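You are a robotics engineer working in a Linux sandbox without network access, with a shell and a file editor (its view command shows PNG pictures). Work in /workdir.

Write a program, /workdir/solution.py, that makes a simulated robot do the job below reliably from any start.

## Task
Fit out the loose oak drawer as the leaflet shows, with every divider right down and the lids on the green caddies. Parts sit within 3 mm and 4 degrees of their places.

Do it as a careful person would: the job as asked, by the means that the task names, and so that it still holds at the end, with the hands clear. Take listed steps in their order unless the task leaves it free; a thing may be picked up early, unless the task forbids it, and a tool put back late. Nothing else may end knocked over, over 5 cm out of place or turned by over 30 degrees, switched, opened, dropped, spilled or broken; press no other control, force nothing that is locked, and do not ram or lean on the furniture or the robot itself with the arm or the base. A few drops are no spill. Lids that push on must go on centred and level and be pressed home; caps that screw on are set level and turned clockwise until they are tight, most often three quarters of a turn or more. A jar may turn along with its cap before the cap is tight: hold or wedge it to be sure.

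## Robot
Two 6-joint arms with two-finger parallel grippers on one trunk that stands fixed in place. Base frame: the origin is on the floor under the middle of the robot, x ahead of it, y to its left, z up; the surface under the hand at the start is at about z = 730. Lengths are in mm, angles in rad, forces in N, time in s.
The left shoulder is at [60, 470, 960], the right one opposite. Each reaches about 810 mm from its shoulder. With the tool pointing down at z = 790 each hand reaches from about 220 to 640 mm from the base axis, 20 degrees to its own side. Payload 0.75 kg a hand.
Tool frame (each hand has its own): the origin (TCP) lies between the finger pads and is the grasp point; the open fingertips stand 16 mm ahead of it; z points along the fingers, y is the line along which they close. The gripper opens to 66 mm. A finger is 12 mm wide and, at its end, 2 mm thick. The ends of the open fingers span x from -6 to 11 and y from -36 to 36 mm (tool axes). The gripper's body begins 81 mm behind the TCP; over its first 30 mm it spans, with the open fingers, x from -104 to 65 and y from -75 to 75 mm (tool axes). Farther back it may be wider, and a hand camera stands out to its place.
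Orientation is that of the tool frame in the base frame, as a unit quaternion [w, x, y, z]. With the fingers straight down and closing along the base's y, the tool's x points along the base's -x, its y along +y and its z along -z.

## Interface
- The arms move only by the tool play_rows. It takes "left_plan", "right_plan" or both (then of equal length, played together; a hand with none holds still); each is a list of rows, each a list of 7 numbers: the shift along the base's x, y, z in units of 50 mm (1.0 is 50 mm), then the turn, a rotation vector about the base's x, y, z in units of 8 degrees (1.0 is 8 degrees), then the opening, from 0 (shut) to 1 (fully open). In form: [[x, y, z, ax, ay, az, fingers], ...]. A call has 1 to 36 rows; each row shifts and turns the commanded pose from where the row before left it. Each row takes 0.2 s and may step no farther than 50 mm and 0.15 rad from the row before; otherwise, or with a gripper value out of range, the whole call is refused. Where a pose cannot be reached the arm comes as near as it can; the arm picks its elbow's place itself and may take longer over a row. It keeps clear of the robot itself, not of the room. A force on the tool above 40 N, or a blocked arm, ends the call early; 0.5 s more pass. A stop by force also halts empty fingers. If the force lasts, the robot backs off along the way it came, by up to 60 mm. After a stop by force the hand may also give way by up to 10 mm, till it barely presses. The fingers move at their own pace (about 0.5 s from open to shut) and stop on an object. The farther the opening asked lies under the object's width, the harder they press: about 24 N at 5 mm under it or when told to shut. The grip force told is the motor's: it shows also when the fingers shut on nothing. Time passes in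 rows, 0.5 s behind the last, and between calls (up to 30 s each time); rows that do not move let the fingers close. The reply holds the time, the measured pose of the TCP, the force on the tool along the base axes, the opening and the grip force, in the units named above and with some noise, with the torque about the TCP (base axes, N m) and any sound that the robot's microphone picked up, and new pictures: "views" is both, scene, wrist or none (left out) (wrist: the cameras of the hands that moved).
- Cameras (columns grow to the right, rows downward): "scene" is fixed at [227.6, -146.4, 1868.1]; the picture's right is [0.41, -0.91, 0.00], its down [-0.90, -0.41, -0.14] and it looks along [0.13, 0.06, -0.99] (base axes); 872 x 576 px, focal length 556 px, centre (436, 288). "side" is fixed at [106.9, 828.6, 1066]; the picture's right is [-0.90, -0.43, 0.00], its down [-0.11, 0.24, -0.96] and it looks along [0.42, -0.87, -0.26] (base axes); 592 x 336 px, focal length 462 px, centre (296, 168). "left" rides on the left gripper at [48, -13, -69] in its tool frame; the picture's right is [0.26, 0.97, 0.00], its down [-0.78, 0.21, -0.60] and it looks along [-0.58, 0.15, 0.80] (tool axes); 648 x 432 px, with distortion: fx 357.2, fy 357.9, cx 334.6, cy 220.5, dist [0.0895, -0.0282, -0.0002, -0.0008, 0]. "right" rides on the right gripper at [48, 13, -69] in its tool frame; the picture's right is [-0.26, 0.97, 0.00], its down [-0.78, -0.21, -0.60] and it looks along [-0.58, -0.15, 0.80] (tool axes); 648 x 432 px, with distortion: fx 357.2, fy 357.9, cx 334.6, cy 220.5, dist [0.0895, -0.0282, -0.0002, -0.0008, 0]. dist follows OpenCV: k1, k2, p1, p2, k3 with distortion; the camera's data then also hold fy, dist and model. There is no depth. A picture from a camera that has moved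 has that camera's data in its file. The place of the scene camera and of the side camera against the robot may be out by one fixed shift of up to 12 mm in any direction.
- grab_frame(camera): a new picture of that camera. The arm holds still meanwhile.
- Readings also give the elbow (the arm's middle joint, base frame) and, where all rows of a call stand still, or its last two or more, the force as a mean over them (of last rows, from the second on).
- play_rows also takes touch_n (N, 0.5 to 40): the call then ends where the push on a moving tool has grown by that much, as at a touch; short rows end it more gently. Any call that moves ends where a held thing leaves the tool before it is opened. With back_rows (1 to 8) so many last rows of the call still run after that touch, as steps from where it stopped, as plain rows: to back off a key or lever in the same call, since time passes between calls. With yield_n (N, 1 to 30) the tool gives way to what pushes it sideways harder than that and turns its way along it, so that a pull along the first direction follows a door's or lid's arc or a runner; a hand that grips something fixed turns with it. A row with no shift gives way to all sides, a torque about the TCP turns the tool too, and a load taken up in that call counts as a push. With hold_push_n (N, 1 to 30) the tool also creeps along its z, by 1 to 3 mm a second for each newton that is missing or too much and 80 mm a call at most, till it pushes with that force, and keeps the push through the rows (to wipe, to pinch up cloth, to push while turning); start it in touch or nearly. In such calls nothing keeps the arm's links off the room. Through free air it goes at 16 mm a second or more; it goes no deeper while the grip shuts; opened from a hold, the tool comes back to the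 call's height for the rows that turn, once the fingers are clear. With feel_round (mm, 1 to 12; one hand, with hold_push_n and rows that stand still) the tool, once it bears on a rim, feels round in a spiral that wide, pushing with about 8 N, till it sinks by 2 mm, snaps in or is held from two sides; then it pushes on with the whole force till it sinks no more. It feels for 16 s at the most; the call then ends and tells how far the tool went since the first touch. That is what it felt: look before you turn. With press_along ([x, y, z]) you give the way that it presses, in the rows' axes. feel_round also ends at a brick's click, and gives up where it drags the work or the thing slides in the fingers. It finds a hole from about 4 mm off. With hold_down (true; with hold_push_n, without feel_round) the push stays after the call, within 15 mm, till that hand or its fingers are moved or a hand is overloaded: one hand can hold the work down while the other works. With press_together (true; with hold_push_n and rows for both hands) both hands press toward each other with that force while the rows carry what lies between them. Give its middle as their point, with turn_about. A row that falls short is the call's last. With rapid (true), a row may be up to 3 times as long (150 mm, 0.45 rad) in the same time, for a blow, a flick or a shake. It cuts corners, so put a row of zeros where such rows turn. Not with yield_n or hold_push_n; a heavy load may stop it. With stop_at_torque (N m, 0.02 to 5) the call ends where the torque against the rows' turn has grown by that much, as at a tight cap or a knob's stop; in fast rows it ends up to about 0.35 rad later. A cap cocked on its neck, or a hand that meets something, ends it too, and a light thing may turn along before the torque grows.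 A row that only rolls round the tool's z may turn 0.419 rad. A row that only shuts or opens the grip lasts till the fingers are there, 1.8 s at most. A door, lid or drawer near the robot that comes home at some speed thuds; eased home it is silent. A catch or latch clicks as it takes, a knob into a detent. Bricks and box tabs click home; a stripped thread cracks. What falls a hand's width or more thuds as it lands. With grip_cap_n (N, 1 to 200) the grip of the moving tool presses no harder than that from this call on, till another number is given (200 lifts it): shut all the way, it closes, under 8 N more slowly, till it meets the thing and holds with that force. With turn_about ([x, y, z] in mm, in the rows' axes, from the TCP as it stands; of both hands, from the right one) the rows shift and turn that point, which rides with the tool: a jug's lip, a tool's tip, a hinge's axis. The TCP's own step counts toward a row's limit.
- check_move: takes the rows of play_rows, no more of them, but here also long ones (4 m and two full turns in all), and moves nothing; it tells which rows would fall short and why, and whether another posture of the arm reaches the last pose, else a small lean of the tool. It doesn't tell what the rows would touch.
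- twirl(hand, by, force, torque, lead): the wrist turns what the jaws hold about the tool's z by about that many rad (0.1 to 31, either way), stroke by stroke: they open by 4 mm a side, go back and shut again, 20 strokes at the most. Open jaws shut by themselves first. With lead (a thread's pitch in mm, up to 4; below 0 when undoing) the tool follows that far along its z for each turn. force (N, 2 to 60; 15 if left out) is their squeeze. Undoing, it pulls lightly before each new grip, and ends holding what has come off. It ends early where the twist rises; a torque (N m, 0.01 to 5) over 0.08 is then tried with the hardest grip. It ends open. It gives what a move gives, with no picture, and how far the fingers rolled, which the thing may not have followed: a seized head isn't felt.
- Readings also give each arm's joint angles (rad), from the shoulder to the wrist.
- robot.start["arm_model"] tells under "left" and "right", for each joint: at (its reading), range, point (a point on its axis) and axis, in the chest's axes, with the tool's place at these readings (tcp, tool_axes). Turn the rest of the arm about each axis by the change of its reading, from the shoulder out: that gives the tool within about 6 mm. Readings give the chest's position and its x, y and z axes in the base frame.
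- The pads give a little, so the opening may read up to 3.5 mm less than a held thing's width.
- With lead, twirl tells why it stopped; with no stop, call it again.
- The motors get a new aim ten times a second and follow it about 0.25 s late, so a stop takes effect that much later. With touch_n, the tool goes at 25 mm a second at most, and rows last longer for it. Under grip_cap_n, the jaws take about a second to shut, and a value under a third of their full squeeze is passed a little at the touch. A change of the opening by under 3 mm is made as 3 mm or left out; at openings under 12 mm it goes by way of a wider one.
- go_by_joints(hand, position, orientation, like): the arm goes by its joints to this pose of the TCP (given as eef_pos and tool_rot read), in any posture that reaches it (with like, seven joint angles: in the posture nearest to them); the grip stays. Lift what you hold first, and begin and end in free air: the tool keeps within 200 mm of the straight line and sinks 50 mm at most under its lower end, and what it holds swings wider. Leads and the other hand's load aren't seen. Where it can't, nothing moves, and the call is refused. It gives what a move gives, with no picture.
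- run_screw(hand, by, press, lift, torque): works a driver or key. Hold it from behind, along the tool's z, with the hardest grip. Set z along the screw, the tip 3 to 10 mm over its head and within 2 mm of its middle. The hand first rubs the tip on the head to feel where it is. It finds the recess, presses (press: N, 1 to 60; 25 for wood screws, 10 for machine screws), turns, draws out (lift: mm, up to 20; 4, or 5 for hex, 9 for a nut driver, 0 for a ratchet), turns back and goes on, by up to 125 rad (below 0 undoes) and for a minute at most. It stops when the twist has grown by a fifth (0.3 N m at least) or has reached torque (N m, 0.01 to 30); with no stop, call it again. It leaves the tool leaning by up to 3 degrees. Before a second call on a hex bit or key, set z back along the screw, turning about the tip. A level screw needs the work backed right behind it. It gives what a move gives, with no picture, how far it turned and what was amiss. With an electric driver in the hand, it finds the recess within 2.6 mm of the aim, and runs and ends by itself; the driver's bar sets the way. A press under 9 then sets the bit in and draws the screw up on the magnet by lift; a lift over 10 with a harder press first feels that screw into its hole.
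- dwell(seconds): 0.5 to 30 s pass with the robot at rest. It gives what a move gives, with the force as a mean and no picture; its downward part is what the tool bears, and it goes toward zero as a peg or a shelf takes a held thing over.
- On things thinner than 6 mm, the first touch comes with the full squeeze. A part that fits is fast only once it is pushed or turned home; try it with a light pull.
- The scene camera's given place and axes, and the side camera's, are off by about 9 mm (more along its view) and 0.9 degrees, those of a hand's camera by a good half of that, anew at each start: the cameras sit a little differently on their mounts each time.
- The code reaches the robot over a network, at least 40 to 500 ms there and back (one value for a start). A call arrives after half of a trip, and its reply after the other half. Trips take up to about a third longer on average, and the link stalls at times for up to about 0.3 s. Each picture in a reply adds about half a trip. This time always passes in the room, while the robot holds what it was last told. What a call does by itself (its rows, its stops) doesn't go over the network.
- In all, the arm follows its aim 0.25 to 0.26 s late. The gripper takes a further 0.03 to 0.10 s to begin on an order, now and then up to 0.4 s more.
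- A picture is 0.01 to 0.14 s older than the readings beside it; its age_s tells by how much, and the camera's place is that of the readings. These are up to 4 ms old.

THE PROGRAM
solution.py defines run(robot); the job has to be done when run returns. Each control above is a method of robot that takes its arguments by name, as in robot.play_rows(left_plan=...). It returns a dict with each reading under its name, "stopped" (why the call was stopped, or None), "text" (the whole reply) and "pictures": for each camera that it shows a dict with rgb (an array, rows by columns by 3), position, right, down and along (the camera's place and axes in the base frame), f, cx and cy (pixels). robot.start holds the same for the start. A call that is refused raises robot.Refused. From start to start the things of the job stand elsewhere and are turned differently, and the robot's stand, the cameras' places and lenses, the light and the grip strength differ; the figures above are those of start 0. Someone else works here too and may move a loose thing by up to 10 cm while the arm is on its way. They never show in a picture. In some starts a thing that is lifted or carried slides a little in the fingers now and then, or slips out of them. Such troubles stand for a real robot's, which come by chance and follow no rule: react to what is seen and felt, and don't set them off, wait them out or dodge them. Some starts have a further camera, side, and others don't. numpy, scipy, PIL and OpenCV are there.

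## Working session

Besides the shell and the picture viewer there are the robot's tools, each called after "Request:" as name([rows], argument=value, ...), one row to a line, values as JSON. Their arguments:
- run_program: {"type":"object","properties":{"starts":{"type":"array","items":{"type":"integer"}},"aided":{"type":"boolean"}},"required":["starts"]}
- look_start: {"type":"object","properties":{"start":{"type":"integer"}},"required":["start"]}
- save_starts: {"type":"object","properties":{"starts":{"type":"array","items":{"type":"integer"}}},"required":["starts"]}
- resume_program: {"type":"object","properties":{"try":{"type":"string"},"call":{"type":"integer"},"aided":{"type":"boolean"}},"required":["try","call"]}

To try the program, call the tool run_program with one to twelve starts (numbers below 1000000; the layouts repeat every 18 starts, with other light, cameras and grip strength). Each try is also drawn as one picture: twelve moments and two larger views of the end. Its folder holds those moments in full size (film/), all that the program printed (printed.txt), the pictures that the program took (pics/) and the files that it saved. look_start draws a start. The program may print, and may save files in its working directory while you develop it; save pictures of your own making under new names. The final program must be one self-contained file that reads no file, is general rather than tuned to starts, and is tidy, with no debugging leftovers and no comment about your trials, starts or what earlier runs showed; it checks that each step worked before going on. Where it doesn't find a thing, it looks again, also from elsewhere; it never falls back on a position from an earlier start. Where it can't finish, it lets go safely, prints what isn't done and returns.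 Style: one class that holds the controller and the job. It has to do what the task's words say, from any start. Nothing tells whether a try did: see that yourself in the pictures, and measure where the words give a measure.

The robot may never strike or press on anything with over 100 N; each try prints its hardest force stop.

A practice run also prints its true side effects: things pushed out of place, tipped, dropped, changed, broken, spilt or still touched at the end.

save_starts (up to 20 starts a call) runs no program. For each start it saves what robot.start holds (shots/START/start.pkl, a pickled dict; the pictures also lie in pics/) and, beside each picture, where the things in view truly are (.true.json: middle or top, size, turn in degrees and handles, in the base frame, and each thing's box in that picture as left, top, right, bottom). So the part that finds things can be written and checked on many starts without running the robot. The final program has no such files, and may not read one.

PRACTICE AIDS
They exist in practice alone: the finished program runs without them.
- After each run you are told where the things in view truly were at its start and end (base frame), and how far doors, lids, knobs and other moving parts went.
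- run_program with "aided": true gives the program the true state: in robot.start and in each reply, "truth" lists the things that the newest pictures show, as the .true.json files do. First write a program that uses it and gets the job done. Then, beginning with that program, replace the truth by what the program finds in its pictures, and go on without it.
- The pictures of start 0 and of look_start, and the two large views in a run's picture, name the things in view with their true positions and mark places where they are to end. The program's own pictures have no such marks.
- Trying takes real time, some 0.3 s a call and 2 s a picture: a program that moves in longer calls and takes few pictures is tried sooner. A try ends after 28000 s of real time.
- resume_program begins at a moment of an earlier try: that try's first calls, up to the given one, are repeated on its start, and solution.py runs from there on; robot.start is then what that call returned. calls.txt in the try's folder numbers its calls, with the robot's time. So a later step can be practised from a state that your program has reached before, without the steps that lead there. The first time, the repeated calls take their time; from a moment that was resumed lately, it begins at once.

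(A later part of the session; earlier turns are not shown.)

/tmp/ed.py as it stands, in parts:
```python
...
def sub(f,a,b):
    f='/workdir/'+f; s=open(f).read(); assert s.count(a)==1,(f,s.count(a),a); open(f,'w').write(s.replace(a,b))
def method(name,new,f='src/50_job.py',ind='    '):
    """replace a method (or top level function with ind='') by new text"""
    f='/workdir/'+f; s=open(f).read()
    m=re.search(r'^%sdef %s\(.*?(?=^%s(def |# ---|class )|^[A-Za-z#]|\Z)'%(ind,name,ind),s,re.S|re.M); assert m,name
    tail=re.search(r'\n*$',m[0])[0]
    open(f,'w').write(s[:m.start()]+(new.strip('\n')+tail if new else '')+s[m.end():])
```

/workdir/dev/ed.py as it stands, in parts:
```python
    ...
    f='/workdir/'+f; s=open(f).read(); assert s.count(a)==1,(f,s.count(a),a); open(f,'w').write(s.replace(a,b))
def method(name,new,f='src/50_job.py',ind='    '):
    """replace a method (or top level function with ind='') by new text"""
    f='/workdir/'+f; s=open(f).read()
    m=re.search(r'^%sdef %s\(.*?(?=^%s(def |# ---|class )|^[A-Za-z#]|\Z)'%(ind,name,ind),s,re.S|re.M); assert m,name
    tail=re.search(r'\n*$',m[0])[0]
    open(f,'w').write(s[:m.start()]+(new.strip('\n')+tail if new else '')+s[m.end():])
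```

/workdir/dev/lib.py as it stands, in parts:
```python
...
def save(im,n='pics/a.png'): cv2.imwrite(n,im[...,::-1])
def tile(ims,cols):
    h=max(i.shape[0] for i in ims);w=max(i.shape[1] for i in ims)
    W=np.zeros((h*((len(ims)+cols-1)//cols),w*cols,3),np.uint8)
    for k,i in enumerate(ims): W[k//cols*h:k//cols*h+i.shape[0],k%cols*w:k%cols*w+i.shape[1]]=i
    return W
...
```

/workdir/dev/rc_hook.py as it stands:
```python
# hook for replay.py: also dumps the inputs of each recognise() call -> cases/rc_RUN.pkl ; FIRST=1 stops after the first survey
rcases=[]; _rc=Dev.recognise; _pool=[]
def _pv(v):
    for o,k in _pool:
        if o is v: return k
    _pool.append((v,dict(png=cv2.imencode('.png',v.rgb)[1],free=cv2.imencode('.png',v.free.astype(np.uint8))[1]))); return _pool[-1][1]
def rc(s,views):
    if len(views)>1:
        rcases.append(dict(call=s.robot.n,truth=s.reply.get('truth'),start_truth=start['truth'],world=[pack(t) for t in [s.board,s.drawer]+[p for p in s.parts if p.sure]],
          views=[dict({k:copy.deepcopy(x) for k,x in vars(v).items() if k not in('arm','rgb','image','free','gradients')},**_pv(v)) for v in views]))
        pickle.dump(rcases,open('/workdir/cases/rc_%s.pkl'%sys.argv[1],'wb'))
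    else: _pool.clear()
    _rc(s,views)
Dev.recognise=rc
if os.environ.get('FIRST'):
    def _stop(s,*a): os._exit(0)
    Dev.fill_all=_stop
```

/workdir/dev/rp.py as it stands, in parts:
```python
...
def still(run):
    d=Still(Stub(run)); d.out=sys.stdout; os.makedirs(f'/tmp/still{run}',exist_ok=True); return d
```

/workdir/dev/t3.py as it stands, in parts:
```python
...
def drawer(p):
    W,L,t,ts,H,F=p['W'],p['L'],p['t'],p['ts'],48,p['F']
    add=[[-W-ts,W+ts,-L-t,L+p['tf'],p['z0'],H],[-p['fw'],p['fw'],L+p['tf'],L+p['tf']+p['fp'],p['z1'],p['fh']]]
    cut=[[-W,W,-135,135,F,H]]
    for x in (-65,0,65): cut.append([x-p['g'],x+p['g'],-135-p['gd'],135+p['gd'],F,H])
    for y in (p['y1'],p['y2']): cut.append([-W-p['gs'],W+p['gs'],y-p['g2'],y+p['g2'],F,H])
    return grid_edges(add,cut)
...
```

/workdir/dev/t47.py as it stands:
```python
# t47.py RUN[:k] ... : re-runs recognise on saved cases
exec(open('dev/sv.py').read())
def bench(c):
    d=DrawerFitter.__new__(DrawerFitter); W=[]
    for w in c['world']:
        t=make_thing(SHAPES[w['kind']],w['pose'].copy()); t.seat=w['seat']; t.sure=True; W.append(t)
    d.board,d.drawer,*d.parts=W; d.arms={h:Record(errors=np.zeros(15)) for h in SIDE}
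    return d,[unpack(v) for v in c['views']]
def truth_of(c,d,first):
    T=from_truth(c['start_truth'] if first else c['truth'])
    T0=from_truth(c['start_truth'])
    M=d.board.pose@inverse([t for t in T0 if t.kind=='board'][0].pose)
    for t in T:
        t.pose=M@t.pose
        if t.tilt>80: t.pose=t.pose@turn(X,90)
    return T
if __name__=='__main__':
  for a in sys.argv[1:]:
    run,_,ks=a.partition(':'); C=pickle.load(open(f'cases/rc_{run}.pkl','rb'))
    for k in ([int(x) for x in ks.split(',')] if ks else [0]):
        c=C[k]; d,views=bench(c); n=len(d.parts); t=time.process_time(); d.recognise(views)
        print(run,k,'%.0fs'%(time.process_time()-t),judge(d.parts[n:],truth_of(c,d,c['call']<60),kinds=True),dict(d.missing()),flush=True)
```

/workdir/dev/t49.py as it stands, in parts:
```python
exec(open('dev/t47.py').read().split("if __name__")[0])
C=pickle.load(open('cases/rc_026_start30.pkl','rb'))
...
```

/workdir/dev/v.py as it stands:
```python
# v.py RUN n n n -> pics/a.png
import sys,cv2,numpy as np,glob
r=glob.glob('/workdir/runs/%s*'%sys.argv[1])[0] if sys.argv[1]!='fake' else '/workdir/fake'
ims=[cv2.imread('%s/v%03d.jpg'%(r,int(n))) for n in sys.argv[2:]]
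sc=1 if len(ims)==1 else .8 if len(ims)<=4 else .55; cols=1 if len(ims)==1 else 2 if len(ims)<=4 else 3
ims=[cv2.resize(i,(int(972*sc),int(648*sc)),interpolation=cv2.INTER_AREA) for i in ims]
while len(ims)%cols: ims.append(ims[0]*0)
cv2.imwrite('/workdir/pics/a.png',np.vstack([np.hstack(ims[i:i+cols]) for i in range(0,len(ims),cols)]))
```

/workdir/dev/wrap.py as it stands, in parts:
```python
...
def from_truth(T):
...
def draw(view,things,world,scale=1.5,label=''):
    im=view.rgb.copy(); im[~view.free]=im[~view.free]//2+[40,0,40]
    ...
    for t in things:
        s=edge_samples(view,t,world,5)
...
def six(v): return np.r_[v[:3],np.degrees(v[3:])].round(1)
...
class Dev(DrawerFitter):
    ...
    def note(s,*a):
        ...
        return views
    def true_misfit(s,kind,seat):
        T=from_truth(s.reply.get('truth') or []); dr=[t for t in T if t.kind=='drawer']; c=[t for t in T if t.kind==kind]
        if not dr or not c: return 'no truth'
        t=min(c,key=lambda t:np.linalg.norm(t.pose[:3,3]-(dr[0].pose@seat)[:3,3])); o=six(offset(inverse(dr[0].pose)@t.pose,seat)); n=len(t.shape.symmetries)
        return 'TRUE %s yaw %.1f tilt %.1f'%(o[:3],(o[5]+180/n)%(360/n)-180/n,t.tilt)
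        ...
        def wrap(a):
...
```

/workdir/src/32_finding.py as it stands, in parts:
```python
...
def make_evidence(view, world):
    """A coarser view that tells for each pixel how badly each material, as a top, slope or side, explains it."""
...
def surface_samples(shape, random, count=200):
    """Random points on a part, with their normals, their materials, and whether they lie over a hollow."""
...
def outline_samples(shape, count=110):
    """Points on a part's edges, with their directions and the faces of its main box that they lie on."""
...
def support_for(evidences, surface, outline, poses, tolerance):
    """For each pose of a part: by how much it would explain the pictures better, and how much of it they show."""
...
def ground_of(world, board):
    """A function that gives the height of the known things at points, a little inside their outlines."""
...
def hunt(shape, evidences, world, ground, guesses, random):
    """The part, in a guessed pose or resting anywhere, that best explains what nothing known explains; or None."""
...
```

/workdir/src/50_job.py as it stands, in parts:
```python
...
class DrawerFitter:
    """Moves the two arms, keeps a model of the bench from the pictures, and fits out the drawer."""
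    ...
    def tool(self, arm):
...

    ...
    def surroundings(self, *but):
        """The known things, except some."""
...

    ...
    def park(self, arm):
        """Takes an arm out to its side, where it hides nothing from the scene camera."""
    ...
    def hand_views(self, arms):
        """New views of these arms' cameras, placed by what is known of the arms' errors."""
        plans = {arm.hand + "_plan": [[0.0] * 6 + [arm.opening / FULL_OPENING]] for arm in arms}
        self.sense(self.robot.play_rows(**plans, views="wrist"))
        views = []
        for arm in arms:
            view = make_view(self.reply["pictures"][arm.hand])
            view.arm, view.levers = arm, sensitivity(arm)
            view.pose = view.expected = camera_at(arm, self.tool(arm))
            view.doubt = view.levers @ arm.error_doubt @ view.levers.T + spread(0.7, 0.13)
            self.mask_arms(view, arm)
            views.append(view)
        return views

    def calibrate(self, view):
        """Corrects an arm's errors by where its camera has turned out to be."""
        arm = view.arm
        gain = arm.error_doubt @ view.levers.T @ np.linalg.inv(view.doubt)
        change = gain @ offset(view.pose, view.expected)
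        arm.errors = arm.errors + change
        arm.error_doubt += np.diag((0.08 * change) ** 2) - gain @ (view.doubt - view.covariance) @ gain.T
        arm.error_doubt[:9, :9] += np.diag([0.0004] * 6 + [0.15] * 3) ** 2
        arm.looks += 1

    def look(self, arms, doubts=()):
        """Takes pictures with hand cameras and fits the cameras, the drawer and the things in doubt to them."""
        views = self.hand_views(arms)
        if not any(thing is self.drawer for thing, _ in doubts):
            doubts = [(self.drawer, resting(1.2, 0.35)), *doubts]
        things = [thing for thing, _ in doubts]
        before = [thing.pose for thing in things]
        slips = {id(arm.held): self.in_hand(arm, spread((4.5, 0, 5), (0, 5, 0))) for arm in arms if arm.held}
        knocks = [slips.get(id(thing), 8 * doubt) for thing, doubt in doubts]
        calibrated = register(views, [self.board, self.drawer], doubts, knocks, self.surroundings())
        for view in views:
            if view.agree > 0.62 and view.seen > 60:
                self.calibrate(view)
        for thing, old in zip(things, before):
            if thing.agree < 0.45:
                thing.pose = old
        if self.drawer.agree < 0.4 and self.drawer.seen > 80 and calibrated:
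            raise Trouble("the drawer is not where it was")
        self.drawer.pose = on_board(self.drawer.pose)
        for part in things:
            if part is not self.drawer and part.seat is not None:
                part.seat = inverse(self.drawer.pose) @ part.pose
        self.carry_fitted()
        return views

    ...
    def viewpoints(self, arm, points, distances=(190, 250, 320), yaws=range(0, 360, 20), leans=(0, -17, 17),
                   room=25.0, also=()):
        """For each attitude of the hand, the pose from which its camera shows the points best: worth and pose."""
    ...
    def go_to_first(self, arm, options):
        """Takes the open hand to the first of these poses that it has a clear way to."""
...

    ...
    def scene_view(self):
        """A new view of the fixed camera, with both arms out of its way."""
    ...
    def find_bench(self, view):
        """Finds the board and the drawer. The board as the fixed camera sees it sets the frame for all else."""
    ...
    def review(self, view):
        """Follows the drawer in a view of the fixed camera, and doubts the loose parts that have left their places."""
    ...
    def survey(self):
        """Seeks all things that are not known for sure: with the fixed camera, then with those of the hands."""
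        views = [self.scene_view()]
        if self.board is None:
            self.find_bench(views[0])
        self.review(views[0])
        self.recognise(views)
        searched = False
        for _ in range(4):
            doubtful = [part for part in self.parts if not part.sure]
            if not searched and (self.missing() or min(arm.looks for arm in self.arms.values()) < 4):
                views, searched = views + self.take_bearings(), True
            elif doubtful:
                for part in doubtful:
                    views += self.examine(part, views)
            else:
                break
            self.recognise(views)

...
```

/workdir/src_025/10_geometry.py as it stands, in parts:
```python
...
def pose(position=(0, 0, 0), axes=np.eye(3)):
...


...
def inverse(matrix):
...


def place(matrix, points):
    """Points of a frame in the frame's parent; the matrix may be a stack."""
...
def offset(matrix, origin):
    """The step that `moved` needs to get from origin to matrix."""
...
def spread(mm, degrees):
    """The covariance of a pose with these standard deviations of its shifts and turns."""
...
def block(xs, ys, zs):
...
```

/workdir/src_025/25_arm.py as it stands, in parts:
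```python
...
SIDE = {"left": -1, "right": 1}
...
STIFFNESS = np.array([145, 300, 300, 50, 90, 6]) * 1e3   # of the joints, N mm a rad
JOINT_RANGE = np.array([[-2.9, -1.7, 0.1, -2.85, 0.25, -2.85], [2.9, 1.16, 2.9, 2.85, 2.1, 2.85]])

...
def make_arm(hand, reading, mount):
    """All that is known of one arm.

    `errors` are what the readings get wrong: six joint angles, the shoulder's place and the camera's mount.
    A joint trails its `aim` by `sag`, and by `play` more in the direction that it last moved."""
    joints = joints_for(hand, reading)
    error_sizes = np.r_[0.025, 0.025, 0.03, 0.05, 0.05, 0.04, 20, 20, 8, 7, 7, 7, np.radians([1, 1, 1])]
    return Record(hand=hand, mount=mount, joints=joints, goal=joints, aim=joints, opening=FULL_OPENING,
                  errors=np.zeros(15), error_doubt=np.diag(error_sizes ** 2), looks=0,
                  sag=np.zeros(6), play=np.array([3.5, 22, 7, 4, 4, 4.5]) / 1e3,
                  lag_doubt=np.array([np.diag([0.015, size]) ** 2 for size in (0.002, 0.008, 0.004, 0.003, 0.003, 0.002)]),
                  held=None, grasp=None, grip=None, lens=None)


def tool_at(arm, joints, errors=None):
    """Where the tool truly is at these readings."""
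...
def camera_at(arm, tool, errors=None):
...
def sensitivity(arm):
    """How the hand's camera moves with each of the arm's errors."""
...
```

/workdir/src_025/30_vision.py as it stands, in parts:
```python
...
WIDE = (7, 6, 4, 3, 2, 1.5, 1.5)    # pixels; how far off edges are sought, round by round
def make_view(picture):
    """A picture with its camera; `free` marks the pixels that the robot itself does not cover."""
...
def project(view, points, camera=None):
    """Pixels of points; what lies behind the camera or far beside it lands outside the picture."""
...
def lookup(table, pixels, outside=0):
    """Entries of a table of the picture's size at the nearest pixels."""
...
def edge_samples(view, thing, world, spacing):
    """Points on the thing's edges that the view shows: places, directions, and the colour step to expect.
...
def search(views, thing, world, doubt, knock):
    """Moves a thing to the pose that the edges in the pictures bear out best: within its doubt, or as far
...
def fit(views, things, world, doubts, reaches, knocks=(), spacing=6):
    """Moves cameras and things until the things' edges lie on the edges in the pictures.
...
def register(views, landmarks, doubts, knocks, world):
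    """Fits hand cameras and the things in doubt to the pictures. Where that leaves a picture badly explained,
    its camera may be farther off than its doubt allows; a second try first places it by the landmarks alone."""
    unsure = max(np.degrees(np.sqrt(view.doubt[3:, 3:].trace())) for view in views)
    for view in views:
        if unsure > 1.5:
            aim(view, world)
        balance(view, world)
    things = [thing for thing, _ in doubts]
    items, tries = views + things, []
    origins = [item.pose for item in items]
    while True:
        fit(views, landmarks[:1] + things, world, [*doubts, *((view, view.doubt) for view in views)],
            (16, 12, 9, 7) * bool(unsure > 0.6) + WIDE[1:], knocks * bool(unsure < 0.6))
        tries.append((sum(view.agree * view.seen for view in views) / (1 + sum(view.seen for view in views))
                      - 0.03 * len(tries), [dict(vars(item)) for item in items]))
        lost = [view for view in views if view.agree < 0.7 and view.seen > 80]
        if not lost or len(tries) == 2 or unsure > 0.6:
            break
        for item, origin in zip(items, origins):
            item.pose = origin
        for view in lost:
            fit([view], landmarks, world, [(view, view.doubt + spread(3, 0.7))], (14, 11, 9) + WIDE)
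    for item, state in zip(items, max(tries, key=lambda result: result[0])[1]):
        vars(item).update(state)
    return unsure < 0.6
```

```bash
cd /workdir
ls runs/028_start34 | head -20; (FIRST=1 timeout 560 python3 dev/replay.py 028_start34 dev/rc_hook.py > /tmp/o1.txt 2>&1 & FIRST=1 timeout 560 python3 dev/replay.py 028_start49 dev/rc_hook.py > /tmp/o2.txt 2>&1; wait; tail -3 /tmp/o1.txt /tmp/o2.txt; ls -la cases/rc_028*)
```

```text
calls.pkl
calls.txt
cp_s10_444.pkl
cp_s11_477.pkl
cp_s12_511.pkl
cp_s12_523.pkl
cp_s12_533.pkl
cp_s12_544.pkl
cp_s12_554.pkl
cp_s1_35.pkl
cp_s2_90.pkl
cp_s3_139.pkl
cp_s4_188.pkl
cp_s4_213.pkl
cp_s5_258.pkl
cp_s5_274.pkl
cp_s6_308.pkl
cp_s6_326.pkl
cp_s7_356.pkl
cp_s8_387.pkl
-rw-r--r-- 1 agent agent 6360908 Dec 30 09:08 cases/rc_028_start34.pkl
-rw-r--r-- 1 agent agent 9616339 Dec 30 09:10 cases/rc_028_start49.pkltail: option used in invalid context -- 3
```

```bash
cd /workdir && python3 dev/v.py 028_start34 1; head -16 runs/028_start44/out.txt | cut -c1-170; head -32 runs/028_start44/out.txt | tail -16 | cut -c1-170; echo; head -16 runs/028_start49/out.txt | cut -c1-170
```

```text
[3 t10] RECOGNISE 1 cpu 20  {}
[5 t37]  look#2 left agree 0.68/422 cam [44.6 -1.  46.2 -1.4  9.7  1.7] drawer 0.69/336 [ 0.6 -0.4 -0.3]
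[7 t43]  look#3 left agree 0.40/188 cam [-7.6 -0.6 -2.5  0.8 -1.8  0.3] drawer 0.37/62 [0. 0. 0.]
[9 t50]  look#4 left agree 0.88/342 cam [-32.9   1.6 -29.5   0.1  -5.7   0.1] drawer 0.95/261 [ 0.5 -0.3  0.2]
[11 t57]  look#5 left agree 0.23/158 cam [  4.2 -11.9  -8.5  -0.1   1.2   0.8] drawer 0.30/68 [0. 0. 0.]
[13 t62]  look#6 left agree 0.75/239 cam [-23.7  -2.5   0.4   0.4  -1.7   1. ] drawer 0.00/0 [0. 0. 0.]
[15 t68]  look#7 left agree 0.96/226 cam [10.4 -2.7 -6.   0.1  1.2  0.2] drawer 0.98/201 [-1.4 -1.4 -0.2]
[17 t73]  look#8 left agree 0.59/336 cam [-0.6  4.6 -2.5  0.1  0.4 -0.4] drawer 0.89/155 [10.8  4.5  0.3]
[20 t85]  look#9 right agree 0.84/290 cam [ 20.5 -10.2   1.1  -4.6   0.4  -1. ] drawer 0.95/234 [-0.2  1.  -0.3]
[22 t90]  look#10 right agree 0.66/114 cam [-7.3  5.7  1.5  0.1  0.4  0.1] drawer 0.39/34 [0. 0. 0.]
[24 t95]  look#11 right agree 0.66/166 cam [ 7.1  4.5  1.1 -0.3 -0.3 -0.4] drawer 0.91/113 [-0.4 -0.3 -0.2]
[26 t100]  look#12 right agree 0.71/101 cam [ 4.8  2.9 -5.  -0.3  0.2  0.3] drawer 0.93/14 [-0.   3.2  0.1]
[28 t107]  look#13 right agree 0.74/355 cam [-6.8 -2.1  1.6 -1.1  1.6 -0.4] drawer 0.63/234 [-8.5  3.5  0.1]
[30 t112] TROUBLE the drawer is not where it was @ survey take_bearings look look
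[32 t117] RECOGNISE 1 cpu 20  {}
[34 t145]  look#15 right agree 0.52/84 cam [ 2.2  0.2 -4.7  0.3 -0.2  1.1] drawer 0.00/0 [0. 0. 0.]
[36 t149]  look#16 right agree 0.83/45 cam [ 1.2  1.4 -0.5  0.1  0.   0.3] drawer 0.00/0 [0. 0. 0.]
[38 t155]  look#17 right agree 0.60/28 cam [-1.2 -0.6  0.3 -0.1 -0.   0. ] drawer 0.00/0 [0. 0. 0.]
[40 t160]  look#18 right agree 0.99/173 cam [ 0.3  4.9  0.3 -0.3 -0.1  0.1] drawer 1.00/125 [ 0.8 -2.1 -0.3]
[42 t167]  look#19 right agree 0.97/22 cam [ 0.3  1.2 -0.   0.   0.   0.1] drawer 0.00/0 [0. 0. 0.]
[44 t174]  look#20 right agree 0.77/47 cam [ 0.5 -0.9  0.5 -0.   0.   0.1] drawer 0.00/0 [0. 0. 0.]
[46 t179]  look#21 left agree 0.52/182 cam [-7.1 -8.7 -6.2  0.4 -0.2 -0.3] drawer 0.00/0 [0. 0. 0.]
[48 t184]  look#22 left agree 0.74/115 cam [ -3.4 -11.   -1.2   1.2  -1.   -0.4] drawer 1.00/1 [-0.   0.2  0. ]
[50 t193]  look#23 left agree 0.76/201 cam [ 0.3  9.5 -3.  -0.   0.6  0.1] drawer 1.00/5 [-0.8  0.9  0. ]
[52 t198]  look#24 left agree 0.91/146 cam [ 0.2  3.7  0.9  0.1 -0.1 -0. ] drawer 1.00/66 [ 0.6  1.  -0. ]
[54 t205]  look#25 right agree 0.66/369 cam [-5.7  2.6  0.7 -0.1 -0.1 -0.1] drawer 0.49/201 [0.2 1.2 0.1]
[56 t211]  look#26 right agree 0.66/154 cam [-2.   0.3 -0.6 -0.2  0.2  0. ] drawer 0.70/57 [-0.2  0.1  0.1]
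[56 t211] RECOGNISE 13 cpu 68 lid? 598,-346,747 t1 0.32/248 | lid 370,-381,745 t1 0.85/112 | walnu 491,-226,768 t0 0.77/198 | walnu? 699,-332,768 t2 0.46/255 | green? 570
[58 t244]  look#27 right agree 0.75/227 cam [ 1.5 -0.4 -0.4 -0.3  0.1 -0.2] drawer 0.69/143 [-0.3 -0.1  0.1]
[60 t251]  look#28 right agree 0.90/91 cam [-1.3  3.8  0.1  0.  -0.4  0.2] drawer 0.00/0 [0. 0. 0.]
[62 t256]  look#29 right agree 0.59/64 cam [ 0.7 -0.1  0.2 -0.1 -0.1 -0.1] drawer 0.00/0 [0. 0. 0.]
[64 t263]  look#30 right agree 0.91/106 cam [ 0.1  0.6 -0.2 -0.1  0.1  0.1] drawer 0.00/0 [0. 0. 0.]

[3 t9] RECOGNISE 1 cpu 20  {}
[5 t37]  look#2 left agree 0.87/280 cam [20.8 -9.2  2.8 -3.6  5.5  1.6] drawer 0.94/220 [ 0.4 -0.1 -0. ]
[7 t43]  look#3 left agree 0.79/197 cam [-2.7 11.9  0.4 -0.   1.2  0.4] drawer 0.05/16 [0. 0. 0.]
[9 t48]  look#4 left agree 0.75/219 cam [-0.2 -5.   0.3  0.5 -0.2 -0.1] drawer 0.92/87 [ 1.2  1.3 -0.2]
[11 t53]  look#5 left agree 0.91/233 cam [-2.9 -0.6  3.5  0.2  0.1 -0.2] drawer 0.00/0 [0. 0. 0.]
[13 t60]  look#6 left agree 0.87/276 cam [ 7.7 -0.1 -1.3 -0.   0.6  0.1] drawer 0.94/216 [-1.1 -1.  -0. ]
[15 t64]  look#7 left agree 0.73/352 cam [-3.8 -2.1 -3.9 -0.3  0.3 -0.1] drawer 0.89/162 [0.1 0.9 0.2]
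[18 t75]  look#8 right agree 0.57/321 cam [ 37.3 -18.2  32.6   1.2   5.2   3.1] drawer 0.69/263 [-0.   0.  -0.1]
[20 t80]  look#9 right agree 0.76/165 cam [  8.5 -10.4   2.8   1.1  -0.8   3.8] drawer 0.39/39 [0. 0. 0.]
[22 t88]  look#10 right agree 0.73/366 cam [  5.7 -12.    1.   -0.3   0.2  -0.3] drawer 0.71/337 [-0.5  0.  -0. ]
[24 t94]  look#11 right agree 0.65/193 cam [ 2.9 -5.6 -2.   0.5  0.  -0. ] drawer 0.80/103 [0.8 2.  0.1]
[26 t100]  look#12 right agree 1.00/88 cam [ 0.3  1.7 -2.4  0.3 -0.2 -0.4] drawer 1.00/13 [-0.   6.8  0.2]
[28 t106]  look#13 right agree 0.79/303 cam [-2.2  5.9  1.1  0.1 -0.3  0.1] drawer 0.75/233 [-1.4  0.6 -0. ]
[30 t112]  look#14 right agree 0.76/297 cam [-1.7 -1.9  1.   0.   0.  -0. ] drawer 0.62/104 [ 0.3  0.2 -0.1]
[31 t117] RECOGNISE 14 cpu 97 lid 569,-471,746 t0 0.94/169 | lid 446,-506,746 t2 0.74/154 | walnu 313,-345,766 t1 0.87/106 | walnu? 404,-302,767 t1 0.49/301 | green 341,-
[33 t155]  look#15 right agree 0.90/84 cam [-0.2  0.4  1.7 -0.1 -0.   0. ] drawer 0.90/83 [-0.1 -0.5  0. ]
```

View /workdir/pics/a.png

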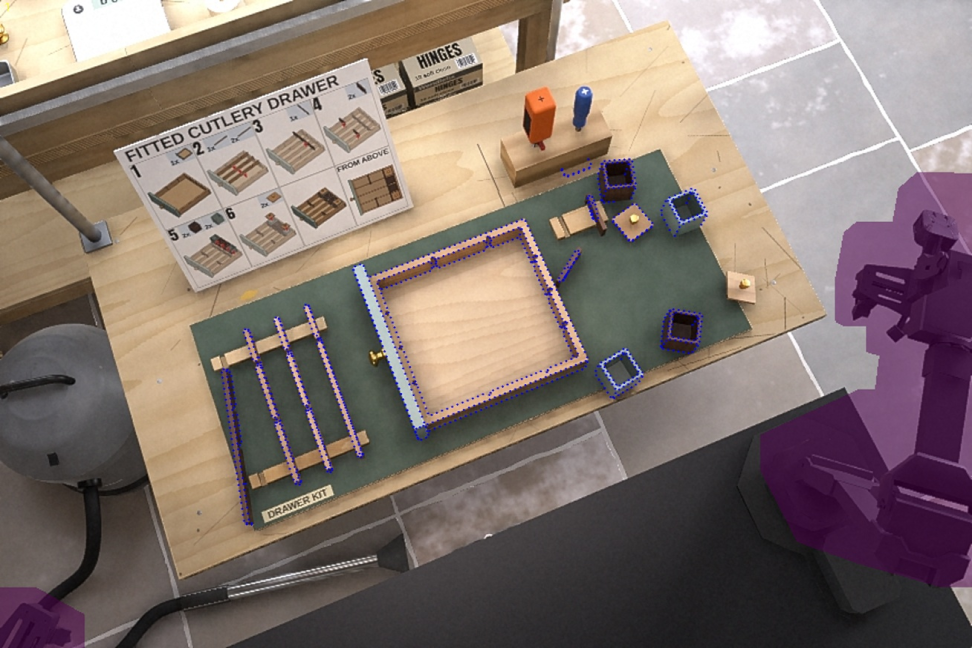

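```bash
cd /workdir && cat > dev/t48.py <<'E'
exec(open('dev/t47.py').read().split("if __name__")[0])
C=pickle.load(open('cases/rc_028_start34.pkl','rb')); print([(c['call'],len(c['views']),len(c['world'])) for c in C])
for c in (C[1],C[-1]):
    d,views=bench(c); T=truth_of(c,d,True); g=min([t for t in T if t.kind=='lid'],key=lambda t:t.pose[1,3]); print(g.tilt,g.pose[:3,3])
    world=d.surroundings(); ev=[make_evidence(v,world) for v in views]
    rnd=np.random.default_rng(0); S,O=surface_samples(g.shape,rnd),outline_samples(g.shape)
    fit(views,[g],world+[g],[(g,spread(3,8))],(9,8)+WIDE,spacing=8); print('%.2f/%d'%(g.agree,g.seen),six(offset(g.pose,np.eye(4))))
    print('true',support_for(ev,S,O,g.pose[None],1.5),[int(support_for([e],S,O,g.pose[None],1.5)[0][0]) for e in ev],[int(support_for(ev,S,O,g.pose[None],t)[0][0]) for t in (6,4,2.5)])
    for k in range(3):
        p=hunt(g.shape,ev,world,ground_of(world,d.board),[],rnd); print(six(offset(inverse(d.board.pose)@p.pose,np.eye(4))),p.support,p.shown)
ims=[]
for v in views:
    u=project(v,g.pose[None,:3,3])[0]
    if lookup(v.free,u[None])[0]:
        r=int(v.focal[0]/np.linalg.norm(v.pose[:3,3]-g.pose[:3,3])*60); k=100/r
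        im=cv2.resize(cv2.getRectSubPix(v.rgb,(2*r,2*r),tuple(u)),(200,200),interpolation=cv2.INTER_CUBIC)
        s=edge_samples(v,g,world+[g],5)
        for q in (project(v,place(g.pose,s.points))-u)*k+99.5: cv2.circle(im,tuple((q*16).round().astype(int)),14,(0,0,255),-1,cv2.LINE_AA,4)
        ims.append(im)
save(tile(ims,4))
E
timeout 400 python3 dev/t48.py
```

```text
[(25, 11, 2), (29, 13, 12), (33, 15, 12), (35, 16, 13)]
15 [ 410.35 -576.75  744.5 ]
0.91/56 [ 410.3 -575.2  744.1    9.5   15.  -117.3]
true (array([5531.47]), array([6566.57])) [-108, 0, 0, 0, 0, 1493, 0, 0, 4146, 0, 0, 0, 0] [4453, 5091, 5249]
[ 225.2 -273.     9.8  -25.8  -27.5   86.7] 8750.466060090435 4094.6094357536426
[ 222.6 -283.1   12.6   28.8  -39.   -90.2] 7518.392926449947 3917.544405900689
[ 224.2 -273.1   10.3  -29.2  -26.2   86.3] 8154.97144923168 4433.176322154374
15 [ 410.35 -576.75  744.5 ]
0.95/55 [ 410.3 -575.2  744.1    9.6   14.9 -117.2]
true (array([5462.76]), array([6597.62])) [-105, 0, 0, 0, 0, 1443, 0, 0, 4124, 0, 0, 0, 0, 0, 0, 0] [4404, 4998, 5178]
[ 226.1 -271.5   10.1  -28.6  -29.    86.4] 11181.59641734492 5024.401594955501
[ 222.3 -269.8   12.8   36.   -21.6  -83.5] 9341.606504326512 4454.272753671884
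[ 225.9 -273.3    9.2  -25.2  -25.6   86.5] 11076.724487072288 5173.974548393713
```

View /workdir/pics/a.png

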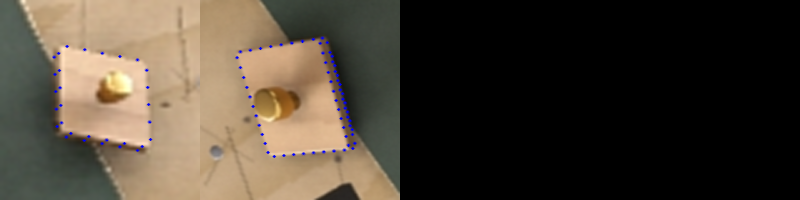

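```bash
cd /workdir && cat dev/rp.py; sed -n 1,30p dev/t36.py; for r in runs/02[3-8]_start*; do [ -f $r/out.txt ] && echo "$(basename $r) $(awk '/RECOGNISE [0-9][0-9]|RECOGNISE [2-9]/{exit} /look#/{printf "%s%s ", substr($4,1,1), substr($6,3,2)}' $r/out.txt)"; done
```

```text
# picture-only replay: the current code looks at the recorded pictures of a run, without moving
exec(open('dev/sv.py').read())
exec(open('dev/wrap.py').read().split('def run(robot)')[0])
class Stub:
    def __init__(s,run):
        s.start,calls=pickle.load(open(glob.glob(f'runs/*_start{run}/calls.pkl')[-1] if str(run).isdigit() else f'runs/{run}/calls.pkl','rb')); s.n=0
        s.q=[r for _,_,r in calls if r.get('pictures')]; s.last=[]; prev=s.start
        for _,_,r in calls:
            if r.get('pictures'): s.last.append(prev)
            if 'left_eef_pos' in r: prev=r
    def nxt(s,**kw):
        r=dict(s.q[s.n]); s.n+=1; r['pictures']={c:{**p,'rgb':cv2.imdecode(p['rgb'],1)} for c,p in r['pictures'].items()}; return r
    play_rows=grab_frame=nxt
class Still(Dev):
    def park(s,arm): s.sense(s.robot.last[s.robot.n]) if s.robot.n<len(s.robot.q) else None
    def viewpoints(s,*a,**k): return []
    def go_to_first(s,arm,o): return s.robot.n<len(s.robot.q) and arm.hand in s.robot.q[s.robot.n]['pictures']
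def still(run):
    d=Still(Stub(run)); d.out=sys.stdout; os.makedirs(f'/tmp/still{run}',exist_ok=True); return d
exec(open('dev/rp.py').read())
for run in sys.argv[1:]:
    os.chdir('/workdir'); d=still(run); os.chdir(f'/tmp/still{run}'); d.out=open('out.txt','w'); t=time.time()
    d.find_bench(); T=from_truth(d.robot.start['truth']); M=d.board.pose@inverse([t for t in T if t.kind=='board'][0].pose)
    for x in T: x.pose=M@x.pose
    d.robot.n=0; sc=d.scene_view(); balance(sc,d.surroundings()); d.recognise([sc]); first=judge(d.parts,T,12)
    for p in d.parts: p.sure=False
    V=d.take_bearings(); d.recognise([sc]+V)
    print(run,'%.0fs'%(time.time()-t),' '.join('%.2f'%v.agree for v in V),'\n   scene:',' '.join(re.findall('<.*?>',first)),'\n   all:',judge(d.parts,T,2.0,True),dict(d.missing()),flush=True)
    pickle.dump(([dict({k:x for k,x in vars(v).items() if k not in('arm','rgb','image','free','gradients')},png=cv2.imencode('.png',v.rgb)[1],free=cv2.imencode('.png',v.free.astype(np.uint8))[1]) for v in [sc]+V],[(p.kind,p.pose) for p in [d.board,d.drawer]+d.parts]),open('res.pkl','wb'))
023_start18 l69 l88 l90 l72 l92 l81 r81 r98 r88 r86 r87 r77 r77 
023_start19 l97 l93 l92 l83 l95 l96 r95 r84 r88 r88 r71 r81 
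023_start20 l71 l91 l93 l93 l85 l91 l91 r85 r94 r88 r94 r92 r94 r77 
023_start21 l74 l90 l92 l82 l93 l93 r86 r91 r86 r86 r80 r91 r89 
024_start23 l87 l89 l94 r98 r98 r84 r90 r98 r85 r80 
024_start24 l97 l97 l90 l95 l99 l92 r95 r89 r90 r88 r95 r97 r79 
024_start25 l97 l93 l89 l97 l99 l92 r99 r81 r79 r91 r93 r90 r93 
024_start26 l74 l94 l82 l96 l95 l90 r97 r90 r94 r85 r83 r75 
025_start22 l73 l90 l85 l97 l89 r98 r70 r84 r76 r75 r86 
025_start27 l91 l90 l76 l72 r92 r93 r88 r89 
025_start28 l55 l88 l83 l84 l84 r62 r87 r87 r94 r89 r88 
025_start33 l91 l87 l89 l85 l96 l91 r86 r87 r94 r92 r98 r95 r93 
026_start26 l73 l94 l83 l96 l95 l85 r96 r94 r94 r88 r83 r76 
026_start29 l91 l90 l76 l86 l96 l91 r94 r94 r88 r92 r86 r93 r85 
026_start30 l77 l86 l80 l85 l94 l89 r97 r96 r92 r93 r91 r95 r91 
026_start32 l70 l78 l97 l88 l82 l92 l82 r55 r84 r92 r92 r89 r75 
027_start29 l89 l70 r93 l93 r99 l92 r00 l95 r00 l96 r94 l98 r00 l99 r00 l99 r92 l87 l89 r87 l84 r89 l75 r93 l89 r95 l94 r94 l92 r93 l92 r93 l96 r93 l85 r92 
028_start34 l96 l90 l96 r96 r84 r76 r86 r91 r78 r89 
028_start44 l68 l40 l88 l23 l75 l96 l59 r84 r66 r66 r71 r74 r52 r83 r60 r99 r97 r77 l52 l74 l76 l91 r66 r66 
028_start49 l87 l79 l75 l91 l87 l73 r57 r76 r73 r65 r00 r79 r76 
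028_start53 l79 l91 l98 l92 l96 l98 l92 r89 r66 r86 r89 r96 r87 r71 
```

```bash
cd /workdir && cp -r src src_028 && cat > /tmp/e1.py <<'E'
exec(open('/workdir/dev/ed.py').read())
f='src/25_arm.py'
sub(f,'''    error_sizes = np.r_[0.025, 0.025, 0.03, 0.05, 0.05, 0.04, 20, 20, 8, 7, 7, 7, np.radians([1, 1, 1])]
''','')
sub(f,'error_doubt=np.diag(error_sizes ** 2)','error_doubt=np.diag(ERROR_SIZES ** 2)')
sub(f,'''JOINT_RANGE = np''','''ERROR_SIZES = np.r_[0.025, 0.025, 0.03, 0.05, 0.05, 0.04, 20, 20, 8, 7, 7, 7, np.radians([1, 1, 1])]   # see make_arm
JOINT_RANGE = np''')
method('sensitivity','''
def expect(view):
    """Places a hand camera's view by what is known of its arm's errors, and tells how it moves with each of them."""
    arm = view.arm
    *shifted, view.expected = (camera_at(arm, tool_at(arm, view.joints, errors), errors)
                               for errors in arm.errors + 1e-5 * np.eye(16, 15))
    view.levers = np.array([offset(camera, view.expected) for camera in shifted]).T / 1e-5
    view.pose, view.doubt = view.expected, view.levers @ arm.error_doubt @ view.levers.T + spread(0.7, 0.13)


def calibrate(view):
    """Corrects an arm's errors by where its camera has turned out to be, if the picture bears that out."""
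    if view.agree > 0.62 and view.seen > 60:
        arm = view.arm
        gain = arm.error_doubt @ view.levers.T @ np.linalg.inv(view.doubt)
        change = gain @ offset(view.pose, view.expected)
        arm.errors = arm.errors + change
        arm.error_doubt += np.diag((0.08 * change) ** 2) - gain @ (view.doubt - view.covariance) @ gain.T
        arm.error_doubt[:9, :9] += np.diag([0.0004] * 6 + [0.15] * 3) ** 2
        arm.looks += 1
''',f=f,ind='')
f='src/50_job.py'
sub(f,'''            view.arm, view.levers = arm, sensitivity(arm)
            view.pose = view.expected = camera_at(arm, self.tool(arm))
            view.doubt = view.levers @ arm.error_doubt @ view.levers.T + spread(0.7, 0.13)
''','''            view.arm, view.joints = arm, arm.joints
            expect(view)
''')
method('calibrate','')
sub(f,'''            if view.agree > 0.62 and view.seen > 60:
                self.calibrate(view)
''','''            calibrate(view)
''')
method('take_bearings','''
    def locate(self, view):
        """Fits a hand camera to its picture of the bench as it is known, and learns from that about the arm."""
        expect(view)
        register([view], [self.board, self.drawer], [], [], self.surroundings())
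        calibrate(view)

    def take_bearings(self, arm):
        """Has a hand look at the bench from several sides, which tells the errors of its arm; gives the views."""
        side, views = -SIDE[arm.hand], []
        for along, yaw, lean in ((110, -20, 0), (290, 50, 0), (60, -90, 10), (200, -30, -25), (370, 0, 25),
                                 (150, -140, 0), (380, -60, -10)):
            points = place(self.board.pose, block((-120, 0, 120), side * (along + np.array([-90, 0, 90])), [45]))
            if self.go_to_first(arm, self.viewpoints(arm, points, (280, 360), side * (yaw + np.array([-20, 0, 20])),
                                                     [lean], 70 if arm.looks < 2 else 40)):
                views += self.hand_views([arm])
                self.locate(views[-1])
        for share in (0.4, 0.2) if len(views) > 3 else ():    # early fits may have misled; go over them, best first
            arm.error_doubt = np.diag((share * ERROR_SIZES) ** 2)
            for view in sorted(views, key=lambda view: -view.agree * min(view.seen, 200)):
                self.locate(view)
        self.park(arm)
        return [view for view in views if view.agree > 0.62]
''')
sub(f,'''                views, searched = views + self.take_bearings(), True
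''','''                views, searched = sum(map(self.take_bearings, self.arms.values()), views), True
''')
f='src/30_vision.py'
sub(f,'''        fit(views, landmarks[:1] + things, world,''','''        fit(views, list({id(thing): thing for thing in landmarks + things}.values()), world,''')
sub('dev/wrap.py','''    def true_misfit(s,kind,seat):''','''    def locate(s,v):
        super().locate(v); s.note(' locate',v.arm.hand,'agree %.2f/%d'%(v.agree,v.seen),'cam',six(offset(v.pose,v.expected)))
    def true_misfit(s,kind,seat):''')
E
python3 /tmp/e1.py; cat > dev/t53.py <<'E'
# bearings only, on recorded pictures
exec(open('dev/rp.py').read())
if os.environ.get('SET'): exec(os.environ['SET'])
for run in sys.argv[1:]:
    os.chdir('/workdir'); d=still(run); os.chdir(f'/tmp/still{run}'); d.out=open('out.txt','w'); t=time.time(); sc=d.scene_view(); d.find_bench(sc); d.review(sc)
    n=next(int(l.split()[0][1:]) for l in open(f'/workdir/runs/{run}/out.txt') if re.search('RECOGNISE ([2-9]|1\\d)|TROUBLE',l)); calls=pickle.load(open(f'/workdir/runs/{run}/calls.pkl','rb'))[1]
    d.robot.q=d.robot.q[:sum(1 for c in calls[:n] if c[2].get('pictures'))]; o=[]
    for arm in d.arms.values():
        L=[]; loc=Dev.locate
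        d.locate=lambda v:(loc(d,v),L.append((v,v.agree)))
        d.take_bearings(arm); V=[v for v,_ in L[:len(L)//3 or len(L)]]; first=' '.join('%.0f'%(100*a) for _,a in L[:len(V)]); res=[]
        for v in V: p=v.pose; expect(v); res.append(offset(p,v.expected))
        res=np.array(res); o.append('%s -> %s (%.1f mm %.2f)'%(first,' '.join('%.0f'%(100*v.agree) for v in V),np.abs(res[:,:3]).max(),np.degrees(np.abs(res[:,3:]).max())))
    print(run[1:].replace('_start','/'),'%.0fs'%(time.time()-t),' | '.join(o),flush=True)
E
timeout 550 python3 dev/t53.py 028_start44 028_start34 025_start28 026_start32 024_start26 > /tmp/o1.txt 2>&1 & timeout 550 python3 dev/t53.py 028_start49 028_start53 023_start18 025_start22 025_start27 > /tmp/o2.txt 2>&1; wait; cat /tmp/o1.txt /tmp/o2.txt
```

```text
28/44 12s 65 55 88 53 79 90 61 -> 62 56 88 58 79 91 62 (3.2 mm 0.56) | 76 43 70 70 55 51 -> 78 47 68 70 57 38 (21.1 mm 1.82)
28/34 7s 69 -> 69 (0.2 mm 0.06) | 95 74 73 81 75 78 78 -> 95 73 73 81 76 78 78 (0.4 mm 0.13)
25/28 9s 71 67 73 68 63 -> 71 67 73 68 63 (0.7 mm 0.14) | 94 83 85 93 86 83 -> 95 83 85 94 86 83 (1.3 mm 0.20)
26/32 12s 66 51 94 70 62 87 62 -> 66 53 93 71 62 87 62 (3.1 mm 1.01) | 88 71 74 82 88 68 -> 87 72 74 82 88 67 (0.4 mm 0.11)
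24/26 10s 67 73 65 79 92 73 -> 67 72 66 79 93 72 (1.4 mm 0.15) | 97 56 87 79 79 69 -> 97 88 86 80 78 69 (0.9 mm 0.26)
28/49 18s 86 52 60 69 88 63 -> 84 51 47 66 87 65 (11.3 mm 1.04) | 59 58 72 54 79 61 80 -> 90 61 72 62 96 61 76 (5.9 mm 0.87)
28/53 10s 76 71 94 71 77 95 81 -> 76 71 95 71 77 95 81 (0.8 mm 0.17) | 82 48 85 75 92 90 67 -> 84 74 85 75 92 90 67 (1.1 mm 0.23)
23/18 9s 75 77 80 81 96 79 -> 74 77 80 81 96 78 (0.7 mm 0.11) | 98 90 86 89 85 86 72 -> 98 90 86 90 84 86 71 (0.4 mm 0.17)
25/22 9s 66 64 65 86 60 -> 66 64 66 85 60 (2.4 mm 0.24) | 92 51 64 73 73 76 -> 92 71 64 72 72 76 (0.7 mm 0.13)
25/27 9s 81 61 65 54 -> 81 60 65 55 (1.9 mm 0.08) | 97 83 87 75 -> 96 83 87 75 (0.5 mm 0.17)
```

```bash
cd /workdir && cat > dev/t54.py <<'E'
# scene fit against truth
exec(open('dev/rp.py').read())
ims=[]
for run in sys.argv[1:]:
    os.chdir('/workdir'); d=still(run); d.out=open('/dev/null','w'); sc=d.scene_view(); p0=sc.pose; d.find_bench(sc); a=(d.board.agree,d.drawer.agree); T=from_truth(d.robot.start['truth']); b,dr=[[t for t in T if t.kind==k][0] for k in('board','drawer')]
    e1=six(offset(inverse(d.board.pose)@d.drawer.pose,inverse(b.pose)@dr.pose)); d.review(sc)
    print(run,'%.2f %.2f'%a,'board',six(offset(d.board.pose,b.pose))[[0,1,5]],'drawer in board',e1[[0,1,5]],'cam',six(offset(sc.pose,p0)),flush=True)
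    if os.environ.get('PIC'): ims.append(draw(sc,[d.board,d.drawer],d.surroundings(),1.5)[130:760,200:1250])
if ims: save(tile(ims,1))
E
timeout 550 python3 dev/t54.py 028_start44 028_start34 025_start28 026_start32 024_start26 > /tmp/o1.txt 2>&1 & timeout 550 python3 dev/t54.py 028_start49 028_start53 023_start18 025_start22 025_start27 > /tmp/o2.txt 2>&1; wait; cat /tmp/o1.txt /tmp/o2.txt;  PIC=1 python3 dev/t54.py 028_start44
```

```text
028_start44 0.84 0.65 board [4.2 6.5 0.5] drawer in board [-0.2 -9.3  0. ] cam [-2.9 -0.6 14.8  0.  -1.   0. ]
028_start34 0.88 0.98 board [  6.7 -15.3  -0.8] drawer in board [-0.2 -0.5 -0. ] cam [-2.2  1.6 29.2 -0.5 -0.4  0. ]
025_start28 0.92 0.96 board [ 9.2 -3.   1. ] drawer in board [-0.1 -0.9  0. ] cam [  0.3  -1.5 -10.4   0.3  -0.   -0.1]
026_start32 0.88 0.76 board [-2.7  0.7 -0.6] drawer in board [ 0. -1.  0.] cam [-0.   0.5 -3.2 -0.2 -0.2  0.1]
024_start26 0.86 0.84 board [-9.6 11.8  0.8] drawer in board [ 0.3 -1.   0.1] cam [ 1.   1.6 -7.1 -0.6  0.2  0.1]
028_start49 0.82 0.70 board [13.9 -6.6  0.2] drawer in board [ -0.3 -11.4   0. ] cam [-1.6 -0.8 15.9  0.1 -0.4  0. ]
028_start53 0.87 0.82 board [ 2.6 -3.1 -0.7] drawer in board [-0.2  0.3 -0. ] cam [ 1.4  0.3  3.4 -0.1  0.6 -0. ]
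023_start18 0.94 0.84 board [ 7.1  8.7 -0. ] drawer in board [-0.1 -0.1  0. ] cam [ 0.   0.3  8.5 -0.2  0.1  0. ]
025_start22 0.91 0.88 board [ 4.4 -3.6 -0.1] drawer in board [-0.1  0.1 -0. ] cam [-0.8 -2.1 10.1  1.  -0.2 -0.1]
025_start27 0.81 0.74 board [ 0.6 13.7  0.8] drawer in board [ 0.2 -0.5  0. ] cam [ 0.9 -1.1  8.6  0.4  0.5 -0.1]
028_start44 0.84 0.65 board [4.2 6.5 0.5] drawer in board [-0.2 -9.3  0. ] cam [-2.9 -0.6 14.8  0.  -1.   0. ]
```

View /workdir/pics/a.png

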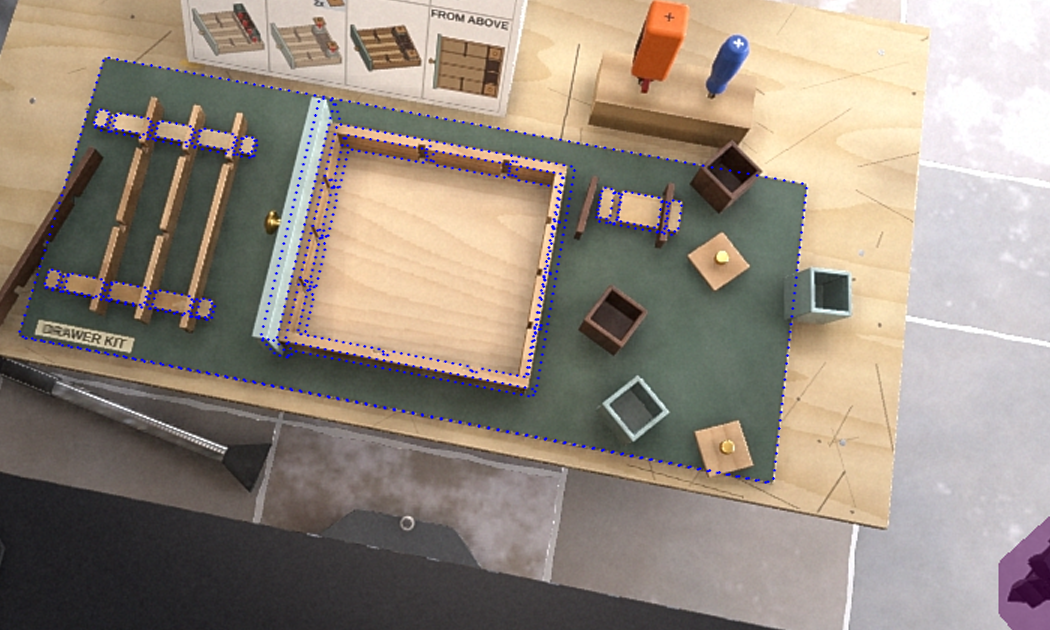

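```bash
cd /workdir && cat > dev/t55.py <<'E'
# find_bench on all saved scene pictures
exec(open('dev/rp.py').read())
if os.environ.get('SET'): exec(os.environ['SET'])
import json
def starts():
    for s in sorted(glob.glob('shots/*/start.pkl')):
        st=pickle.load(open(s,'rb')); yield s.split('/')[1],st['pictures']['scene'],json.load(open(os.path.dirname(s)+'/pics/000_scene.true.json'))['things'],None
def runs():
    for r in sorted(glob.glob('runs/02[3-9]_start*/calls.pkl')+glob.glob('runs/03*_start*/calls.pkl')):
        st,calls=pickle.load(open(r,'rb')); p=next((c[2]['pictures']['scene'] for c in calls[:5] if 'scene' in (c[2].get('pictures') or {})),None)
        if p and st.get('truth'): yield r.split('/')[1],{**p,'rgb':cv2.imdecode(p['rgb'],1)},st['truth'],None
if not os.path.exists('cases/scenes.pkl'): pickle.dump(list(runs()),open('cases/scenes.pkl','wb'))
_sw=sweep
def sweep(view,thing,world,mm,deg):
    _sw(view,thing,world,mm,deg); log.append(thing.pose)
part=int(sys.argv[1])
for name,p,tr,_ in pickle.load(open('cases/scenes.pkl','rb'))[part::2]:
    d=DrawerFitter.__new__(DrawerFitter); sc=make_view(p); log=[]; t=time.time(); d.find_bench(sc); T=from_truth(tr); b,dr=[[t for t in T if t.kind==k][0] for k in('board','drawer')]
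    print(name,'%.0fs %.2f %.2f'%(time.time()-t,d.board.agree,d.drawer.agree),six(offset(inverse(d.board.pose)@d.drawer.pose,inverse(b.pose)@dr.pose))[[0,1,5]],'sweep',six(offset(inverse(log[0])@log[-1],inverse(b.pose)@dr.pose))[[0,1,5]],flush=True)
E
timeout 200 python3 dev/t55.py 0 > /tmp/o1.txt 2>&1;  timeout 200 python3 dev/t55.py 1 > /tmp/o2.txt 2>&1; cat /tmp/o1.txt /tmp/o2.txt
```

```text
023_start18 1s 0.94 0.84 [-0.1 -0.1  0. ] sweep [-3.1  0.4  0. ]
023_start20 1s 0.86 0.85 [-0.5 -0.5  0. ] sweep [-0.4  4.8  0. ]
024_start23 1s 0.89 0.81 [-0.3  0.4 -0. ] sweep [-0.4  5.8 -0.5]
024_start25 1s 0.91 0.78 [-0.1  0.5  0. ] sweep [-0.5 19.3  0.9]
025_start22 1s 0.91 0.88 [-0.1  0.1 -0. ] sweep [-0.4  5.8  0. ]
025_start28 1s 0.92 0.96 [-0.1 -0.9  0. ] sweep [2.3 7.5 0. ]
026_start26 1s 0.86 0.84 [ 0.3 -1.   0.1] sweep [-0.5 -3.3  0. ]
026_start30 1s 0.84 0.87 [-0.4  0.3 -0. ] sweep [-0.4  0.4  0. ]
028_start34 1s 0.88 0.98 [-0.2 -0.5 -0. ] sweep [-3.1  4.7  0. ]
028_start49 1s 0.83 0.70 [ -0.3 -11.4   0. ] sweep [-0.4 -3.3  0.9]
023_start19 1s 0.93 0.96 [-0.1  0.5 -0. ] sweep [-0.5  3.1  0. ]
023_start21 1s 0.91 0.87 [-0.5 -0.6  0. ] sweep [-0.4  2.   0. ]
024_start24 1s 0.87 0.81 [-0.1 -0.4  0.1] sweep [-0.4  0.3  0. ]
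024_start26 1s 0.86 0.84 [ 0.3 -1.   0.1] sweep [-0.5 -3.3  0. ]
025_start27 1s 0.81 0.74 [ 0.2 -0.5  0. ] sweep [-0.6  0.5  0. ]
025_start33 1s 0.88 0.78 [0. 0. 0.] sweep [2.3 0.4 0. ]
026_start29 1s 0.87 0.80 [-0.4  0.2  0. ] sweep [-0.2  0.3  0. ]
026_start32 1s 0.88 0.76 [ 0. -1.  0.] sweep [-0.4 -3.4  0. ]
028_start44 1s 0.84 0.65 [-0.2 -9.3  0. ] sweep [-3.1 -2.3  0.9]
028_start53 1s 0.87 0.82 [-0.2  0.3 -0. ] sweep [-3.1  3.   0. ]
```

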